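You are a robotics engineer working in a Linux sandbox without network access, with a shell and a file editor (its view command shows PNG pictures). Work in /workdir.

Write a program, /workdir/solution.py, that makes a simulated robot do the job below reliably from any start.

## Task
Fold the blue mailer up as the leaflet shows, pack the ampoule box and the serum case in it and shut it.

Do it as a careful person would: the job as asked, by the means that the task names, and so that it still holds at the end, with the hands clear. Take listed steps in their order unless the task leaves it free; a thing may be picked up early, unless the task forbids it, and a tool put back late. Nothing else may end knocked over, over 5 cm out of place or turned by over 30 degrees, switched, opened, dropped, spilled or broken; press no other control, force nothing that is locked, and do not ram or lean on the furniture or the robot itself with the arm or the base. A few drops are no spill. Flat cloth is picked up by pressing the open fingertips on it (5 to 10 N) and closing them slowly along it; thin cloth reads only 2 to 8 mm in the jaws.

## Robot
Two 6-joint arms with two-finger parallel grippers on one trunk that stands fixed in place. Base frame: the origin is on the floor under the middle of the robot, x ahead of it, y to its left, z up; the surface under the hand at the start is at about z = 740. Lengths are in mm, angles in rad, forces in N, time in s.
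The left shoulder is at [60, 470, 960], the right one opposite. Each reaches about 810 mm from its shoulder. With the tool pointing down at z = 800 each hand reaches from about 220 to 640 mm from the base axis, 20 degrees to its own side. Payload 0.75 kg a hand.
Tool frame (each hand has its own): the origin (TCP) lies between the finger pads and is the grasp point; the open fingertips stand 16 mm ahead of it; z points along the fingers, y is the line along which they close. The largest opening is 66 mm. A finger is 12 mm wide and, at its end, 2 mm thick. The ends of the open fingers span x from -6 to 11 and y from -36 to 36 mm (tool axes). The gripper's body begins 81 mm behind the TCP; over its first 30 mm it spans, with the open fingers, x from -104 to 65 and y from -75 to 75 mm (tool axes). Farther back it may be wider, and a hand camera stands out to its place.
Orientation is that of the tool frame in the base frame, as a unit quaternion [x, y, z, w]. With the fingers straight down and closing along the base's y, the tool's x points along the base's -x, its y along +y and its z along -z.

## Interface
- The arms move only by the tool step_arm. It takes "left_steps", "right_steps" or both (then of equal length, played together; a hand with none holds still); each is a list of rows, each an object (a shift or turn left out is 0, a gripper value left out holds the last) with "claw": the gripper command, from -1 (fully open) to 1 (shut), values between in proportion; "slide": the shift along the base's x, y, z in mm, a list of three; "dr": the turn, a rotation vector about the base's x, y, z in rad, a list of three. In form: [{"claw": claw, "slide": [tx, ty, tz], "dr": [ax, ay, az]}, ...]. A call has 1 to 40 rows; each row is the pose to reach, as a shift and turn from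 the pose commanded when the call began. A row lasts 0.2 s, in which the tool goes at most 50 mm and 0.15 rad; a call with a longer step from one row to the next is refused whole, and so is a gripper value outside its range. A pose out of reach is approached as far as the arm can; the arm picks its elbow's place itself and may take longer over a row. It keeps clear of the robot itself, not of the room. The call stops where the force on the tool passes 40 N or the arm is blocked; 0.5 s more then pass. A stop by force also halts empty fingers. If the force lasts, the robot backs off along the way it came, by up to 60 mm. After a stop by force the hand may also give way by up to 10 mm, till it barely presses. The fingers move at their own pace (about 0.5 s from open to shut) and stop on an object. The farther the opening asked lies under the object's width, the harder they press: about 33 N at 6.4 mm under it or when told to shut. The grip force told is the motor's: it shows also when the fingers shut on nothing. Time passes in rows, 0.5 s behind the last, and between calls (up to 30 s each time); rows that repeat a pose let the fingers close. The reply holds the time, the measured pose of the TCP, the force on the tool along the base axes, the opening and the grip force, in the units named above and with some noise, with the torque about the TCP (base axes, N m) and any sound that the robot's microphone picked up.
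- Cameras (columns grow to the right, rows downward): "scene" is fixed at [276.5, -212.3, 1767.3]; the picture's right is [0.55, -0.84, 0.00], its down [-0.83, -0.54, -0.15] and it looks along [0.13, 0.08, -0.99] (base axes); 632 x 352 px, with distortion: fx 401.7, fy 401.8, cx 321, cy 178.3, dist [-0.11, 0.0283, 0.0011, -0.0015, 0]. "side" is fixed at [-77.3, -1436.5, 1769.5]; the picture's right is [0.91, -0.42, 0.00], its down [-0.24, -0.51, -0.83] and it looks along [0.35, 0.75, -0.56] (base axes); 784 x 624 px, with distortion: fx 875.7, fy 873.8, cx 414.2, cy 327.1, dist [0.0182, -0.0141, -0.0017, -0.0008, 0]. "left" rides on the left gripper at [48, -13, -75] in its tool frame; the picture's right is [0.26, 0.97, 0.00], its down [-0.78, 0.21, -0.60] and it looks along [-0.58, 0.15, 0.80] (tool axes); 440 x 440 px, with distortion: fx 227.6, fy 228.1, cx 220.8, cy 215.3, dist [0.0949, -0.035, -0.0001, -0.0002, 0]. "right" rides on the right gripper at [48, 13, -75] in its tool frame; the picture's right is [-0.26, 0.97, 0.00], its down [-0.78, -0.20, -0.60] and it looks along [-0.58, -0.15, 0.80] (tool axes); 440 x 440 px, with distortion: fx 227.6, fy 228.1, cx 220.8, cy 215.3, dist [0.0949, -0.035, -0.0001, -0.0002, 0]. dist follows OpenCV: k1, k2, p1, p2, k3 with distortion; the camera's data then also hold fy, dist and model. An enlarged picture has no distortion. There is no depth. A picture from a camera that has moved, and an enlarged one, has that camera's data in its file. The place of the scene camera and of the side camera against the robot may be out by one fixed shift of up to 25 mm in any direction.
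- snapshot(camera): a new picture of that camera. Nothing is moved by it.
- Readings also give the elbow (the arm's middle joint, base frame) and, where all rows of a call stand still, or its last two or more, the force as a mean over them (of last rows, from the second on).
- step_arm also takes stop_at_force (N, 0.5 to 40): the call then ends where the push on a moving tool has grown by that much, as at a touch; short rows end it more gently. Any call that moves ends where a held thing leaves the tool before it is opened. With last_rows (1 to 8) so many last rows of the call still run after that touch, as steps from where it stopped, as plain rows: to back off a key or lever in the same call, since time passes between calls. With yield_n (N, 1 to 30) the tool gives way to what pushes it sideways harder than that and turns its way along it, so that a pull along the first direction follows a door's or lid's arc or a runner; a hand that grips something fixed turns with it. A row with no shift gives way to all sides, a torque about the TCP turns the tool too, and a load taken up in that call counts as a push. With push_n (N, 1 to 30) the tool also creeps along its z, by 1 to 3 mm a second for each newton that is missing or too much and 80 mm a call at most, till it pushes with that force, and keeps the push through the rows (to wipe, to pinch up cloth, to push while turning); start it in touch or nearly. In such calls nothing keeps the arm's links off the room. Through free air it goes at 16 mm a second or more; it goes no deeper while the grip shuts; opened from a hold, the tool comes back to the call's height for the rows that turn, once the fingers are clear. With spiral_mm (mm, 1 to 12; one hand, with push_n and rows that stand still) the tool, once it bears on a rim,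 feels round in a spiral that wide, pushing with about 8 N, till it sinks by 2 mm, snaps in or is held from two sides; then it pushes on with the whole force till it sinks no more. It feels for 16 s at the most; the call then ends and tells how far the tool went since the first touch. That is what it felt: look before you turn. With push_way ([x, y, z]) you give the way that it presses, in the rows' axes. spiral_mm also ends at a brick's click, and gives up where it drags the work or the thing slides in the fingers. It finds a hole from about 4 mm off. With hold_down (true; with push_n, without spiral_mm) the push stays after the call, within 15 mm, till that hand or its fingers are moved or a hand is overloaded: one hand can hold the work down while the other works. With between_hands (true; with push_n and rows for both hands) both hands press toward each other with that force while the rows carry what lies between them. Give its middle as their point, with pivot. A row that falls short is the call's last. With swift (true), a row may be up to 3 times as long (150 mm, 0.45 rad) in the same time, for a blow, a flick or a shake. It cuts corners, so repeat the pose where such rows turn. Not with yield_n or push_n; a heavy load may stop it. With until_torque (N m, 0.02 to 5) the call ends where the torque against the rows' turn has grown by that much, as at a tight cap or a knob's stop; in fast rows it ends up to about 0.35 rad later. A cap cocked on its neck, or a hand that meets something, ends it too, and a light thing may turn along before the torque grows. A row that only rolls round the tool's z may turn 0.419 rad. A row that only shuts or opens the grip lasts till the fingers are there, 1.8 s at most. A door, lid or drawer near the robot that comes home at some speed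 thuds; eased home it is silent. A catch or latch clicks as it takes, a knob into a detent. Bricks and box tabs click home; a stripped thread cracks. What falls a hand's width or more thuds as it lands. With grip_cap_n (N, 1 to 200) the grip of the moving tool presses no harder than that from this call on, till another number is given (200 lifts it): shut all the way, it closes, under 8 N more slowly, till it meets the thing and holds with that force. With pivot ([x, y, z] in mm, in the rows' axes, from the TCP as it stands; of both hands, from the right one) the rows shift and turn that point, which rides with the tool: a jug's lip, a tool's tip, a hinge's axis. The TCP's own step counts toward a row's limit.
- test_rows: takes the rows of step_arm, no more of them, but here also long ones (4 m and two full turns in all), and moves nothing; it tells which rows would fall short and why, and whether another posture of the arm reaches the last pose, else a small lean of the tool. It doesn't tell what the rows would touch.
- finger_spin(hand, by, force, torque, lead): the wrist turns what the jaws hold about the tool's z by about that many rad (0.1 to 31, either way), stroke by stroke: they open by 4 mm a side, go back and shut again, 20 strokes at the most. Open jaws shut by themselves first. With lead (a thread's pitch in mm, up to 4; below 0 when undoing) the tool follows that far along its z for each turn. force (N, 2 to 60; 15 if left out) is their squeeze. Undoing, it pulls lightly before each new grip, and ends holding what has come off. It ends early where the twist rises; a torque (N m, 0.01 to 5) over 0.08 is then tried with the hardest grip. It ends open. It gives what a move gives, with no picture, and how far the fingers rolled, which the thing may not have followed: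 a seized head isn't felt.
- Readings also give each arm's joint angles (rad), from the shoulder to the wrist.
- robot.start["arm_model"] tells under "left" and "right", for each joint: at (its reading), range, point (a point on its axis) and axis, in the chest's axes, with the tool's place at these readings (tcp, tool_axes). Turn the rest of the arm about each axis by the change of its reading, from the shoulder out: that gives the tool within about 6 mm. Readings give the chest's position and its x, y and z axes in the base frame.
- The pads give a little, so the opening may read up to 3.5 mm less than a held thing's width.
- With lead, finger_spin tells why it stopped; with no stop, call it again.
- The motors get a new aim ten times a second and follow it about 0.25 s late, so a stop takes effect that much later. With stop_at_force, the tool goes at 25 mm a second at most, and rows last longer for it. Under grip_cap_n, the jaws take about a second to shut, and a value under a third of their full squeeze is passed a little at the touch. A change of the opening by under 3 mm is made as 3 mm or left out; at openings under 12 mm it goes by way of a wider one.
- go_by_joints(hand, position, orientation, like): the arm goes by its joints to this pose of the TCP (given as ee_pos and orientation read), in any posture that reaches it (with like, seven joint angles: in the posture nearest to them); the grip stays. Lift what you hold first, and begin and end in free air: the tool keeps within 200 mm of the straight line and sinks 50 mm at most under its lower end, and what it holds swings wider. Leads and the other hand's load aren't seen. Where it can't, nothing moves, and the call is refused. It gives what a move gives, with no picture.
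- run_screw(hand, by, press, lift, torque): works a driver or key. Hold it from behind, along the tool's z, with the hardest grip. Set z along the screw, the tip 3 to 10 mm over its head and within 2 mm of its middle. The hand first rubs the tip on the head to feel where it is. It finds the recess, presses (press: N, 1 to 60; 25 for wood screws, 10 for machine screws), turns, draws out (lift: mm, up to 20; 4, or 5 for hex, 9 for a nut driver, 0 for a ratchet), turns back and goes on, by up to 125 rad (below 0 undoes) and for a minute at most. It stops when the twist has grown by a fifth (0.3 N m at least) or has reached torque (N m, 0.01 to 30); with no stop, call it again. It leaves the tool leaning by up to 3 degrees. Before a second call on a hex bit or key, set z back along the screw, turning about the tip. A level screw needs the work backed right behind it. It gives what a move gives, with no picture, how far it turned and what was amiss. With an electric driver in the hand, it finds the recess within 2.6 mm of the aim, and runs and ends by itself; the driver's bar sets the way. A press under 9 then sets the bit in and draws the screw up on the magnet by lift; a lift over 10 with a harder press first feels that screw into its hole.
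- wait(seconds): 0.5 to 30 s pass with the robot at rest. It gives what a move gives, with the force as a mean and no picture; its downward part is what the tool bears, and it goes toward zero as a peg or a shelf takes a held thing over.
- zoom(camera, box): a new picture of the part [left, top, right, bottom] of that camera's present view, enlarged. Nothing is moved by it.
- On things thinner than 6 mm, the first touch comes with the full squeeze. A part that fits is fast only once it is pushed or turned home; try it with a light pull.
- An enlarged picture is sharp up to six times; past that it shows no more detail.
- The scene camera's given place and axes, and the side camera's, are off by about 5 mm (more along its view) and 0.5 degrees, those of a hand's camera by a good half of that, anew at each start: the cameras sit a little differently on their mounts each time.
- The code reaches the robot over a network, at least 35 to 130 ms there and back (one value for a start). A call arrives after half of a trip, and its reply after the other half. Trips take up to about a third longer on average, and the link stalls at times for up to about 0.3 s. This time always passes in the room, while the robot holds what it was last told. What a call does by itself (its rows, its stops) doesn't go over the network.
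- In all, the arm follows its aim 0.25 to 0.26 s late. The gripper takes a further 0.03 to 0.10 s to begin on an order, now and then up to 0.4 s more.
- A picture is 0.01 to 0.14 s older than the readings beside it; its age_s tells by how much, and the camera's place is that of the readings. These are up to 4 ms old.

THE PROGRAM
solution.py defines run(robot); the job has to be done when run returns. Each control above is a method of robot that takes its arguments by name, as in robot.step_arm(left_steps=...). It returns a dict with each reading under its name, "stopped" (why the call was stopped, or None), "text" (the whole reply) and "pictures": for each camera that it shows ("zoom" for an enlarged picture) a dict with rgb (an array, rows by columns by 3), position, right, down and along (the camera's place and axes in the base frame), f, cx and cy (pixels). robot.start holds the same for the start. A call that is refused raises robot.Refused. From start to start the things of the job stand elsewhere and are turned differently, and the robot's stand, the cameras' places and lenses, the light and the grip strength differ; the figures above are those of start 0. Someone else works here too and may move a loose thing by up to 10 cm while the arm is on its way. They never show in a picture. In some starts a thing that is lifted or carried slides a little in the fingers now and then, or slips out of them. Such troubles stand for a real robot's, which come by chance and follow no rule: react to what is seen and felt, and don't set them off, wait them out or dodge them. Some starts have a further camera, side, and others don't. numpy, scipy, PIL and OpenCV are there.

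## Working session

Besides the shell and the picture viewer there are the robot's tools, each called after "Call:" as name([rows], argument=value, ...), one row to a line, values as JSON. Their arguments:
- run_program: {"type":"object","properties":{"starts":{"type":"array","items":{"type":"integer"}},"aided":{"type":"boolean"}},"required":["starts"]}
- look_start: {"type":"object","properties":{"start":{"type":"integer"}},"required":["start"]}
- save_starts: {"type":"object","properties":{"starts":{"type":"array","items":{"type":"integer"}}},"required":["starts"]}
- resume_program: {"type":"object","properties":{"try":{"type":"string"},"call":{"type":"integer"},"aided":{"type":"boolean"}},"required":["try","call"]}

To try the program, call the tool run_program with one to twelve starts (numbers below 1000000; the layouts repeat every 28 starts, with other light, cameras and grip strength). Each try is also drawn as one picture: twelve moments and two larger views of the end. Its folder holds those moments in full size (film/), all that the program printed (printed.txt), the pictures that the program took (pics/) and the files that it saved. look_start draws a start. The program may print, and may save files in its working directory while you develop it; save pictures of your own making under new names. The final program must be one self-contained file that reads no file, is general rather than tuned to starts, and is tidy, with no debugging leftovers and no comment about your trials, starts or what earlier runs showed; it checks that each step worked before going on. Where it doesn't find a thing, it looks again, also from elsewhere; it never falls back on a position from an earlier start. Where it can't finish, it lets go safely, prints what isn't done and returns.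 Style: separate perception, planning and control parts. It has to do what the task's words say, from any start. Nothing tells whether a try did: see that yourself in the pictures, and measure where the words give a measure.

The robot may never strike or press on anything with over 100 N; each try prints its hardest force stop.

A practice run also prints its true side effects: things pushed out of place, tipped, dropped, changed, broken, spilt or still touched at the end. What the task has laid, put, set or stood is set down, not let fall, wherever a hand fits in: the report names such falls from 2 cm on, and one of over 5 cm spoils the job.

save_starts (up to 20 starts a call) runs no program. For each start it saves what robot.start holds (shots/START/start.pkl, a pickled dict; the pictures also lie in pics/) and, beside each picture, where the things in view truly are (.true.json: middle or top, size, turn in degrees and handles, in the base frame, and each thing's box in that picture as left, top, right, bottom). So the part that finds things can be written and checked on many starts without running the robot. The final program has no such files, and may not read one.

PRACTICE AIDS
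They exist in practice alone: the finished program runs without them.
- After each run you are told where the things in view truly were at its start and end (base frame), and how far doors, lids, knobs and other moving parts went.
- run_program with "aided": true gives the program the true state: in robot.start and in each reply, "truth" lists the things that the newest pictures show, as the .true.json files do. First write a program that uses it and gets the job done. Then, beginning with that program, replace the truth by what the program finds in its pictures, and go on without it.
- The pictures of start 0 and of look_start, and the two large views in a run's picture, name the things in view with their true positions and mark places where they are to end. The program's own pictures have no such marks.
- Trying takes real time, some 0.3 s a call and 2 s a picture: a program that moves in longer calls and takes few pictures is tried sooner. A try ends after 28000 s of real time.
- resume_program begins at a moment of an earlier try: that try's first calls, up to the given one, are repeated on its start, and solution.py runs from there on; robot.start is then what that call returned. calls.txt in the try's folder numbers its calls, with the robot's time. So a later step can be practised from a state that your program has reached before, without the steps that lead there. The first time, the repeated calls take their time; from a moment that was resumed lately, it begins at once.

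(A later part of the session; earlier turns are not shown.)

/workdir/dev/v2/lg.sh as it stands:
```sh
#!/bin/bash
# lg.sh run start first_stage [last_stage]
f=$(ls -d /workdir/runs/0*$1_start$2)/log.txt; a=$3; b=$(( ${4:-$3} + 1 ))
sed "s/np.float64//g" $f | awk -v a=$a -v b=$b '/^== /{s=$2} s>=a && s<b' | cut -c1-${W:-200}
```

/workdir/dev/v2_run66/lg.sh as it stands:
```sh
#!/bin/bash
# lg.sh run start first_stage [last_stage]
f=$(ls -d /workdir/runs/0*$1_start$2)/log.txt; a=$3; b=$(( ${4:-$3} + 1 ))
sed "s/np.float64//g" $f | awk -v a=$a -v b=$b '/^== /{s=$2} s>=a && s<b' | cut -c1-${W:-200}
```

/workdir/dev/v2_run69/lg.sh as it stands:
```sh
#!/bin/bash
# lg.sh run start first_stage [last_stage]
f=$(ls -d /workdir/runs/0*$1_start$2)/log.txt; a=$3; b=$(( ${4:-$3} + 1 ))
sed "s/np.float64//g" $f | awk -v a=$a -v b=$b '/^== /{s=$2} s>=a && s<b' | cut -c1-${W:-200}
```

```bash
cd /workdir; tail -5 runs/069_start1/printed.txt | cut -c1-200
```

```text
Stopped while folding the ears in: it did not come out right.
Not done: folding the ears in; folding the right wall; folding the left wall; packing the ampoule box; packing the serum case; folding the lid's flaps; shutting the lid.
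 389 WITHDRAW it did not come out right
end call 394 t 871 cpu 59
```

```bash
cd /workdir/dev/v2; for s in 3 5 6 12; do echo "#### $s"; W=190 ./lg.sh 69 $s 9 | sed 's/stopped in row/row/; s/: the force on the tool passed its limit//; s/(the readings are from[ a-z]*//; s/array//g' | head -22 | cut -c1-150; done
```

```text
#### 3
== 9 packing the ampoule box (call 469, t 1061)
 475 look l v2 sh 0.93 at 388 -60 -91 err 3.5 -2.2 0.2 *LFE=84/90 *LBE=84/90
 478  ampoule box [556.5 248.  749. ] 46 ('true', [551.0, 247.0, 749.0], -135.0, 0)
 481  ampoule box [554.5 248.  749. ] 45 ('true', [551.0, 247.0, 749.0], -135.0, 0)
 484  ampoule box [554. 247. 749.] 46 ('true', [551.0, 247.0, 749.0], -135.0, 0)
 488 grip 50.4 held (([ 2.5, -2.5, 11.3]), '0') ('true', ([ 0.5, -3.3, 10.8]), 0)
 490 grip 50.4 held (([ 2.5, -2.5, 11.3]), '1') ('true', ([-0.2, -3.1, 10.9]), 1)
 492 grip 50.4 held (([ 1.3, -2.5, 11.5]), '23') ('true', ([-0.5, -2. , 11.1]), 24)
 494 grip 50.4 held (([ 1.4, -2.5, 11.4]), '17') ('true', ([-0.8, -2.7, 11.3]), 19)
 496 grip 50.6 held (([ 2.8, -2.5, 10. ]), '2') ('true', ([ 0.4, -3. , 10.7]), 0)
   STOPPED call 497 row 5 (left hand) at 47 N [2.4, -4.1, 5.4] [-1.5, -0.6, -1.1] ['pack_ampoules', 'pack
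 497 WITHDRAW row 5 (left hand) at 47 N (the readings
 498 grip 50.4 held (([ 3.3, -2.5,  9.7]), '3') ('true', ([-0.4, -2.4, 10.2]), 2)
 500 grip 50.4 held (([ 3.3, -2.5,  9.7]), '4') ('true', ([-0.6, -2.2,  9.1]), 3)
 502 grip 50.4 held (([ 3.3, -2.5,  9.7]), '1') ('true', ([ 1.2, -1.7,  8.4]), 2)
 504 grip 50.4 held (([ 2.4, -2.5, 12.7]), '1') ('true', ([-0.3, -3.2, 14.6]), 2)
 506 grip 50.4 held (([ 1.7, -2.5, 15.3]), '0') ('true', ([-0. , -2.3, 15.2]), 2)
 521 look r v2 sh 0.94 at 397 -109 -98 err 2.6 -1.9 -0.3 *LFE=80/90
 522 > left holds wall top
 526 > right holds wall top
 537 look r v2 sh 0.95 at 381 -62 -89 err 4.0 -2.3 -0.8 *LFE=80/90
 540 look l v2 sh 0.91 at 381 -63 -88 err 3.5 -3.4 -0.4
#### 5
== 9 packing the ampoule box (call 477, t 1177)
 483 look l v2 sh 0.91 at 366 -47 -83 err 4.5 2.6 0.6
 486  ampoule box [553. 251. 749.] 44 ('true', [550.0, 243.0, 749.0], 44.0, 0)
 489  ampoule box [553. 247. 749.] 44 ('true', [550.0, 243.0, 749.0], 44.0, 0)
 492  ampoule box [554. 247. 749.] 45 ('true', [550.0, 243.0, 749.0], 44.0, 0)
 496 grip 50.4 held (([ 5.5, -3. , 11. ]), '0') ('true', ([-0. , -0.2,  9.6]), 0)
 498 grip 50.4 held (([ 5.3, -3. , 11.4]), '1') ('true', ([ 0. , -0.2,  9.8]), 1)
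 500 grip 50.4 held (([ 3.7, -3. ,  9.8]), '23') ('true', ([0.6, 0.5, 8.2]), 24)
 502 grip 50.4 held (([ 3.7, -3. ,  9.8]), '18') ('true', ([0.6, 0.1, 8.2]), 18)
 504 grip 50.4 held (([ 5.6, -3. ,  9.6]), '1') ('true', ([1.2, 0.8, 7.2]), 1)
   STOPPED call 505 row 5 (left hand) at 40 N [3.7, -6.9, 5.2] [2.7, 0.0, 2.3] ['pack_ampoules', 'pack', 
 505 WITHDRAW row 5 (left hand) at 40 N (the readings
 506 grip 50.4 held (([ 5.7, -3. ,  9.6]), '3') ('true', ([1.5, 1.1, 7. ]), 3)
 508 grip 50.4 held (([ 5.7, -3. ,  9.6]), '3') ('true', ([1.8, 1.2, 7. ]), 3)
 510 grip 50.4 held (([ 5.6, -3. , 10. ]), '2') ('true', ([ 0.1, -0.3, 10. ]), 1)
 512 grip 50.4 held (([ 5.6, -3. , 10. ]), '0') ('true', ([ 0. , -0.5,  9.4]), 1)
 514 grip 50.4 held (([ 5.7, -3. ,  9.8]), '0') ('true', ([ 0.1, -0.3,  8.5]), 1)
 529 look r v2 sh 0.93 at 379 -97 -89 err 4.6 2.2 0.1
 530 > left holds wall top
 534 > right holds wall top
 545 look r v2 sh 0.96 at 380 -64 -88 err 5.0 2.9 0.4
 548 look l v2 sh 0.91 at 380 -64 -87 err 4.6 3.4 0.6
#### 6
== 9 packing the ampoule box (call 534, t 1242)
 540 look l v2 sh 0.90 at 380 -77 -90 err 0.5 -1.8 0.0
 543  ampoule box [553. 253. 749.] 44 ('true', [551.0, 249.0, 749.0], 45.0, 0)
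 546  ampoule box [552. 250. 749.] 45 ('true', [551.0, 249.0, 749.0], 45.0, 0)
 549  ampoule box [552. 250. 749.] 45 ('true', [551.0, 249.0, 749.0], 45.0, 0)
 553 grip 50.0 held (([5.1, 1.3, 8.2]), '0') ('true', ([ 4.4, -0.8,  8.1]), 0)
 555 grip 50.0 held (([5.1, 1.3, 8.2]), '1') ('true', ([ 3.6, -1.2,  8.7]), 1)
 557 grip 50.0 held (([3.8, 1.3, 7.2]), '25') ('true', ([ 2.7, -1.3,  9.3]), 25)
 559 grip 50.0 held (([3.9, 1.3, 7.1]), '19') ('true', ([ 2.1, -0.3,  9.5]), 18)
 561 grip 50.0 held (([5.5, 1.3, 6.7]), '1') ('true', ([ 4.7, -0.9,  7.4]), 0)
   STOPPED call 562 row 4 (left hand): the held thing left the tool; the commanded pose is now the measured one [-7.1, 13.0, 0.1] [2.9, -1.0, 1.8] ['p
 562 WITHDRAW row 4 (left hand): the held thing left the tool; the commanded pose is now the 
 562 grip 45.8 held None ('true', ([10.5,  9.8,  0.6]), 90)
 575 look r v2 sh 0.89 at 384 -130 -92 err 0.7 -2.0 -0.6
 576 > left holds wall top
 580 > right holds wall top
 591 look r v2 sh 0.92 at 380 -62 -89 err 0.9 -1.8 -0.1
 594 look l v2 sh 0.92 at 379 -62 -89 err 0.2 -2.1 0.2
 597  ampoule box None ('true', [380.0, 11.0, 769.0], 1.0, 90)
 600  ampoule box None ('true', [380.0, 11.0, 769.0], 1.0, 90)
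 603  ampoule box None ('true', [380.0, 11.0, 769.0], 1.0, 90)
 607  ampoule box None ('true', [380.0, 11.0, 769.0], 1.0, 90)
#### 12
== 9 packing the ampoule box (call 462, t 1072)
 468 look l v2 sh 0.95 at 385 -68 -90 err 4.4 3.8 0.4
 471  ampoule box [557. 248. 749.] 46 ('true', [554.0, 237.0, 749.0], -135.0, 0)
 474  ampoule box [555.5 245.  749. ] 45 ('true', [554.0, 237.0, 749.0], -135.0, 0)
 477  ampoule box [555.5 245.  749. ] 45 ('true', [554.0, 237.0, 749.0], -135.0, 0)
 481 grip 50.0 held (([ 4.8,  1.3, 10.2]), '0') ('true', ([-1.7,  4.5,  8.5]), 0)
 483 grip 50.0 held (([ 4.8,  1.3, 10.3]), '0') ('true', ([-1.4,  5. ,  9.4]), 0)
 485 grip 50.3 held (([3.3, 1.3, 9.3]), '24') ('true', ([-0. ,  4.2,  9.1]), 24)
 487 grip 50.3 held (([3.3, 1.3, 9.4]), '18') ('true', ([0.1, 4.6, 8.9]), 18)
 489 grip 50.3 held (([5.5, 1.3, 8. ]), '1') ('true', ([2.3, 4.5, 7.3]), 0)
   STOPPED call 490 row 5 (left hand) at 44 N [-7.3, 12.5, -1.8] [-0.3, -0.3, -0.4] ['pack_ampoules', 'pa
 490 WITHDRAW row 5 (left hand) at 44 N (the readings
 491 grip 50.2 held (([5.8, 1.3, 7.3]), '3') ('true', ([1.8, 4.8, 7.5]), 1)
 493 grip 50.2 held (([5.7, 1.3, 7.4]), '3') ('true', ([2.2, 5.7, 5.2]), 1)
 495 grip 50.2 held (([5.8, 1.3, 7.4]), '2') ('true', ([-0.9,  4.9,  7.7]), 1)
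 497 grip 50.2 held (([5.8, 1.3, 7.4]), '1') ('true', ([-1.1,  5.3,  7.8]), 1)
 499 grip 50.2 held (([5.8, 1.3, 7.4]), '0') ('true', ([-1.3,  4.5,  8.5]), 2)
 514 look r v2 sh 0.94 at 397 -116 -98 err 4.0 4.0 -0.0
 515 > left holds wall top
 519 > right holds wall top
 530 look r v2 sh 0.96 at 381 -63 -89 err 4.0 4.3 0.0
 533 look l v2 sh 0.95 at 382 -63 -89 err 4.6 3.7 0.3
```

```bash
cd /workdir/dev/v2; grep -a "^\(48[6-9]\|49[0-7]\) " /workdir/runs/069_start3/strokes.txt | cut -c1-130; W=150 ./lg.sh 69 8 9 10 | sed 's/array//g' | head -40;  grep -a "set_down" /workdir/runs/069_start8/strokes.txt | cut -c1-130 | tail -16
```

```text
486 l pack/pick 0 tcp [-303.9  160.5   19.4] off [0.9 2.6 1. ] F [-4.  -6.4  3.4] op 50.4 other 4
489 l pack/set_down 0 tcp [-304.4  158.   118.7] off [ 0.4 -0.  -3.7] F [-1.1 -0.9 -4.7] op 50.4 other 3
493 l pack/set_down 0 tcp [-24.6   1.3 121.3] off [-0.1  0.2 -0.7] F [-13.9  -9.5  -1.2] op 50.4 other 3
495 l pack/set_down 0 tcp [-23.5   5.1  83.5] off [ 1.1  4.1 18.6] F [-6.9 -4.7 17.7] op 50.6 other 2
497 l pack/set_down 0 tcp [-14.5  10.4  84.1] off [0. 0. 0.] F [4.1 2.5 5.4] op 50.4 other 2
== 9 packing the ampoule box (call 461, t 1097)
 467 look l v2 sh 0.97 at 386 -57 -92 err 2.9 -0.0 0.3
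 470  ampoule box [558. 248. 749.] 46 ('true', [552.0, 245.0, 749.0], 45.0, 0)
 473  ampoule box [555. 248. 749.] 45 ('true', [552.0, 245.0, 749.0], 45.0, 0)
 476  ampoule box [555. 248. 749.] 45 ('true', [552.0, 245.0, 749.0], 45.0, 0)
 480 grip 50.7 held (([5.2, 0.4, 9.2]), '0') ('true', ([1.1, 0.4, 8.2]), 0)
 482 grip 50.7 held (([5.2, 0.4, 9.2]), '0') ('true', ([ 0.6, -0.7,  8.2]), 1)
 484 grip 50.7 held (([5.2, 0.4, 9.3]), '0') ('true', ([1.6, 0.6, 9.8]), 0)
 486 grip 50.7 held (([5.2, 0.4, 9.2]), '0') ('true', ([ 1.5,  0.8, 10.4]), 1)
 488 grip 50.7 held (([5.2, 0.4, 9.2]), '0') ('true', ([ 2. ,  0.6, 10.3]), 0)
 495  ampoule box [388.2 -28.1 752. ] -2 ('true', [386.0, -29.0, 752.0], -2.0, 0)
 500 look r v2 sh 0.90 at 386 -57 -92 err 2.1 0.6 -0.0
 500 > right shove ((-2.6664299196242673), -18)
 507 look r v2 sh 0.91 at 387 -54 -92 err 2.7 1.0 -0.2
 509  ampoule box [390.4 -12.2 752. ] -4 ('true', [389.0, -16.0, 752.0], -4.0, 0)
== 10 packing the serum case (call 510, t 1187)
 514 look r v2 sh 0.90 at 387 -54 -92 err 2.9 0.8 -0.2
 517  serum case [ 297.  -430.5  749. ] 138 ('true', [298.0, -428.0, 749.0], -44.0, 0)
 520  serum case [ 297. -429.  749.] 135 ('true', [298.0, -428.0, 749.0], -44.0, 0)
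 523  serum case [ 278.  -589.   765.5] 21 ('true', [271.0, -523.0, 749.0], -44.0, 0)
 523 WITHDRAW the serum case has moved
 531 look r v2 sh 0.91 at 387 -54 -92 err 2.6 0.9 -0.2
 533 look r v2 sh 0.91 at 387 -54 -92 err 2.8 1.2 -0.2
 536  serum case [ 271. -528.  749.] 136 ('true', [271.0, -523.0, 749.0], -44.0, 0)
 539  serum case [ 269. -524.  749.] 134 ('true', [271.0, -523.0, 749.0], -44.0, 0)
 542  serum case [ 269. -524.  749.] 136 ('true', [271.0, -523.0, 749.0], -44.0, 0)
 546 grip 50.1 held (([ 3.2,  0.2, 10. ]), '0') ('true', ([2.4, 0.9, 9.9]), 0)
 548 grip 50.1 held (([ 3.1,  0.2, 10.1]), '1') ('true', ([ 2.5,  0.4, 10.2]), 1)
 551 grip 50.4 held (([ 2.8,  0.2, 10.9]), '16') ('true', ([-2.3,  0.9,  9.2]), 18)
 553 grip 50.4 held (([ 2.6,  0.2, 11.1]), '10') ('true', ([-2. ,  1.4, 10. ]), 11)
 555 grip 50.1 held (([ 2.7,  0.2, 10.9]), '11') ('true', ([-1.7,  0.4,  9.3]), 12)
 562  serum case [387.8 -81.  752. ] -1 ('true', [386.0, -81.0, 752.0], 179.0, 0)
481 l pack/set_down 0 tcp [-304.3  155.   114.8] off [ 0.9 -0.8 -5.4] F [-0.5 -0.7 -4.7] op 50.7 other 3
485 l pack/set_down 0 tcp [-27.8  -3.7 102.8] off [-0.4 -0.4 -2.4] F [2.4 0.9 2.5] op 50.7 other 2
487 l pack/set_down 0 tcp [-27.7  -4.1  47.5] off [-0.3 -0.8 -0.7] F [2.1 0.9 1.8] op 50.7 other 2
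489 l pack/set_down 0 tcp [-28.7  -4.8  28.3] off [-1.3 -1.5 -1.9] F [-3.8 -2.1  2.3] op 50.7 other 3
490 l pack/set_down 1 tcp [-28.8  -4.3  21.3] off [-1.4 -1.   1.1] F [-11.3  -6.7   4.8] op 50.7 other 2
491 l pack/set_down 0 tcp [-28.8  -3.8  20.3] off [-1.4 -0.5  0.1] F [-6.1 -2.8  5. ] op 57.6 other 3
492 l pack/set_down 1 tcp [-27.2  -3.9  56.5] off [ 0.2 -0.6 -3.7] F [ 0.7  1.2 -4.3] op 57.6 other 2
493 l pack/set_down 2 tcp [-26.9  -3.3 116.3] off [ 0.5  0.  -3.9] F [ 0.5  0.8 -3.9] op 57.6 other 2
547 r pack/set_down 0 tcp [479.7 -92.2 121.3] off [1.2 2.7 0.4] F [-0.1  0.5 -6.5] op 50.1 other 1
552 r pack/set_down 0 tcp [ 23.8  -0.2 112.2] off [-0.   0.  -2.7] F [ 7.3 -4.3 -0.1] op 50.4 other 2
554 r pack/set_down 0 tcp [23.8  0.6 59.4] off [0.  0.7 1.4] F [-1.6  1.   5.4] op 50.1 other 1
556 r pack/set_down 0 tcp [25.9 -0.7 37.9] off [ 2.  -0.5 -2.7] F [0.2 0.6 2.3] op 50.1 other 2
557 r pack/set_down 1 tcp [25.5 -0.6 29.4] off [ 1.6 -0.4 -1.2] F [ 0.1 -0.8  4.5] op 50.4 other 1
558 r pack/set_down 0 tcp [25.  -0.6 29.4] off [ 1.2 -0.4 -1.1] F [-0.7  0.9 -0.2] op 57.3 other 1
559 r pack/set_down 1 tcp [24.2 -0.1 66.3] off [ 0.4  0.1 -4.3] F [ 0.2  0.3 -5.7] op 57.3 other 2
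560 r pack/set_down 2 tcp [ 24.2  -0.3 127.3] off [ 0.3 -0.1 -3.2] F [-0.1  0.5 -4. ] op 57.3 other 1
```

```bash
cd /workdir/dev/v2; W=200 ./lg.sh 69 2 8 12 | grep -v "grip\|ampoule box\|serum case" | sed 's/stopped in row/row/; s/: the force on the tool passed its limit//; s/(the readings are from[ a-z]*//; s/array//g' | cut -c1-190
```

```text
== 8 folding the left wall (call 440, t 989)
 443 > right holds wall top
 450 look l v2 sh 0.90 0.88~0.6 at 381 -57 -89 err 0.2 -1.9 -0.5 TILT 1 LO=1/? LI=13/13 *RO=99/90
 450 > left raise_side 
 460 look l v2 sh 0.87 0.86~0.8 at 381 -56 -90 err 0.9 0.0 -0.5 LO=48/47 LI=42/44 *RO=97/90
 463 look l v2 sh 0.85 0.94~0.5 0.66~0.3 0.84~0.6 0.90~0.7 at 381 -56 -89 err 0.6 0.2 -0.5 front=88/87 back=87/87 LW=-1/0 LO=46/? LI=45/44 *RO=95/90
 463 > left rolls
 463 > left roll_side 
   STOPPED call 476 row 2 (left hand) at 40 N [3.7, -5.1, 0.1] [-2.4, -1.4, 3.3] ['act', 'g', 'roll', 'perform']
 476 WITHDRAW row 2 (left hand) at 40 N (the readings
 486 look r v2 sh 0.90 at 381 -56 -90 err -0.2 1.4 -0.8 *LFE=82/90
 486 > right holds wall top
 493 look l v2 sh 0.89 0.93~0.4 0.72~0.4 0.93~0.3 0.94~0.5 at 381 -56 -90 err 0.3 0.7 -0.6 front=87/88 back=87/88 *LFE=81/90 LW=-0/0 LO=89/? LI=180/? *RO=95/90
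 493 > left seat 
 504 look l v2 sh 0.86 at 379 -56 -89 err 0.1 1.9 -0.4 *LFE=90/85 *LBE=90/85 *LI=109/120
 537 look r v2 sh 0.78 at 377 -52 -90 err 0.3 0.6 -0.5 *LFE=89/83
 537 > right shove ((-1.4931233599559697), -18)
 544 look r v2 sh 0.86 at 377 -50 -91 err -0.5 0.8 -0.7
 551 look r v2 sh 0.86 at 377 -50 -91 err -0.5 1.0 -0.7
== 11 folding the lid's flaps (call 580, t 1267)
 582 > right holds wall top, aslant
 589 look l v2 sh 0.89 0.97~0.7 0.95~0.6 at 378 -51 -90 err -0.2 0.0 -0.4 lid=0/-0 LW=-0/0
 589 > left bend_wing (104,)
 599 look l v2 sh 0.88 0.96~0.8 0.91~0.5 at 377 -52 -90 err 0.4 -0.8 0.0 lid=-2/-0 LW=48/50
 599 > left wing (2,)
 608 look l v2 sh 0.88 0.94~0.8 0.79~0.5 at 378 -52 -90 err 1.0 -1.0 -0.1 lid=-3/-2 LW=94/94
 611 > left holds wall top, aslant
 618 look r v2 sh 0.86 0.89~1.2 0.84~0.9 at 376 -50 -90 err -1.4 1.4 -0.4 lid=-0/-2 tuck=-1/0 *LBE=89/84
 618 > right tuck 
 628 look r v2 sh 0.90 0.91~1.3 0.97~0.6 at 376 -50 -90 err -1.0 1.3 -0.8 lid=-0/-0 tuck=52/53
 631 look r v2 sh 0.87 0.84~1.1 0.56~0.7 at 376 -50 -90 err -0.7 1.5 -0.8 lid=0/-0 RW=-2/-3
 631 > right bend_wing (72,)
 641 look r v2 sh 0.91 0.89~0.9 0.76~0.5 at 375 -51 -90 err -1.0 1.5 -0.4 lid=1/-1 RW=33/33
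 641 > right wing (2,)
 650 look r v2 sh 0.83 0.76~1.4 0.74~0.4 at 376 -51 -90 err -0.9 0.8 -0.8 lid=1/-1 *LFE=86/93 RW=89/91
== 12 shutting the lid (call 651, t 1413)
 654 look r v2 sh 0.89 0.91~1.3 0.94~0.6 at 376 -51 -90 err -1.4 2.1 -0.9 lid=3/-1 tuck=50/52 *LFE=86/93
   peek 2 0 tcp [ 24.4  58.7 192.6] off [-1.3 -1.9 -1. ] F [-7.7  8.3  4.4] op 56.0 ([377.0, -53.0, 741.0], -89.0, 0) front=88 LFE=94 LW=91 lid=1 RW=90 tuck=93
   peek 3 0 tcp [ 25.1  -7.5 156.4] off [-0.6  0.1  3.9] F [-6.8  4.   3.8] op 35.0 ([377.0, -53.0, 741.0], -89.0, 0) front=88 LFE=94 LW=91 lid=34 RW=90 tuck=104
   peek 3 10 tcp [ 23.3 -21.9 125.7] off [-2.5 -1.1  5.4] F [ 0.1 -2.8  9.8] op 37.1 ([377.0, -53.0, 741.0], -89.0, 0) front=88 LFE=94 LW=91 lid=50 RW=90 tuck=114
   peek 3 20 tcp [ 23.  -27.8 105.6] off [-2.7 -1.6  3.4] F [-1.  -1.3  7.3] op 48.6 ([377.0, -53.0, 741.0], -89.0, 0) front=88 LFE=94 LW=91 lid=61 RFE=89 RW=90 tuck=106
   peek 4 0 tcp [ 25.5 -33.9 100.1] off [-0.3  0.6  0.6] F [-8.9  5.9 -1. ] op 66.1 ([381.0, -54.0, 741.0], -89.0, 0) front=88 LW=91 lid=62 RFE=89 RW=90 tuck=88
   peek 5 0 tcp [ 25.7 -41.9  77. ] off [-0.1  0.5  2.8] F [-1.8  1.6  5.9] op 66.1 ([381.0, -54.0, 741.0], -89.0, 0) front=88 LFE=84 LW=91 lid=81 RFE=89 RW=90 tuck=63
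   peek 6 0 tcp [ 25.9 -44.3  73.1] off [-5.5  1.6  9.1] F [-2.7  1.   9.2] op 66.1 ([380.0, -55.0, 741.0], -89.0, 0) front=89 LFE=84 LW=91 lid=84 RFE=89 RW=90 tuck=55
   peek 6 10 tcp [ 25.9 -44.3  73.1] off [-5.5  1.6  9.1] F [-2.6  1.4 10.4] op 66.1 ([380.0, -55.0, 741.0], -89.0, 0) front=89 LFE=84 LW=91 lid=84 RFE=89 RW=90 tuck=55
   peek 7 0 tcp [ 24.  -31.1 105.1] off [-1.8 -1.8 -2.7] F [-0.4 -1.3 -5.4] op 66.1 ([390.0, -53.0, 741.0], -88.0, 0) front=89 LW=91 lid=68 RFE=89 RW=90 tuck=65
 691 look r v2 sh 0.93 0.85~0.4 0.79~0.8 at 390 -52 -88 err -0.0 0.7 -0.5 lid=50/51 tuck=67/64
 692 > left holds wall top, aslant
 699 look r v2 sh 0.92 0.87~0.5 0.77~1.1 at 391 -54 -88 err -0.2 0.9 -0.1 lid=50/51 tuck=69/64
   peek 2 0 tcp [ 24.7 -33.3 131.5] off [-1.  -1.8  0.7] F [ 7.4 -7.4  2.1] op 56.3 ([391.0, -55.0, 741.0], -88.0, 0) front=89 LFE=87 LW=91 lid=52 RFE=89 RW=90 tuck=85
   peek 3 0 tcp [ 23.7 -30.8 108.4] off [-2.1 -1.9  1.4] F [-0.9 -3.3  7.1] op 42.7 ([391.0, -55.0, 741.0], -87.0, 0) front=89 LFE=87 LW=91 lid=60 RFE=89 RW=90 tuck=110
   peek 3 10 tcp [ 24.  -32.4  93.2] off [-1.8 -1.8  0.5] F [-0.9 -1.3  6.1] op 52.8 ([391.0, -55.0, 741.0], -87.0, 0) front=89 LFE=87 LW=91 lid=69 RFE=89 RW=90 tuck=103
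   peek 4 0 tcp [ 26.2 -34.4  89.9] off [ 0.5  1.9 -1. ] F [-7.9  6.2 -4.2] op 66.1 ([391.0, -55.0, 741.0], -87.0, 0) front=89 LW=91 lid=69 RFE=89 RW=90 tuck=102
   peek 5 0 tcp [ 26.2 -38.9  69.2] off [0.4 2.3 1.5] F [-1.2  2.2  5.9] op 66.1 ([391.0, -55.0, 741.0], -87.0, 0) front=88 LFE=83 LW=91 lid=88 RFE=89 RW=90 tuck=90
   peek 6 0 tcp [ 26.5 -41.1  65.2] off [-4.9  4.1  7.9] F [-0.6  2.7 11.6] op 66.1 ([390.0, -56.0, 741.0], -87.0, 0) front=88 LFE=84 LW=91 lid=91 RFE=89 RW=90 tuck=88
   peek 6 10 tcp [ 26.5 -41.1  65.2] off [-4.9  4.1  7.9] F [-1.   3.6 12.7] op 66.1 ([390.0, -56.0, 741.0], -87.0, 0) front=88 LFE=84 LW=91 lid=91 RFE=89 RW=90 tuck=88
   peek 7 0 tcp [ 25.4 -31.8  95.6] off [-0.3  0.5 -3. ] F [-0.1 -0.4 -5.2] op 66.1 ([390.0, -56.0, 741.0], -87.0, 0) front=88 LW=91 lid=91 RFE=89 RW=90 tuck=88
 735 look r v3 sh 0.87 0.70~0.5 0.58~0.4 at 390 -55 -88 err 0.0 1.2 -1.0 lid=89/91 tuck=87/88
The mailer is folded, packed and shut.
 735 WITHDRAW it did not come out right
end call 738 t 1537 cpu 148
```

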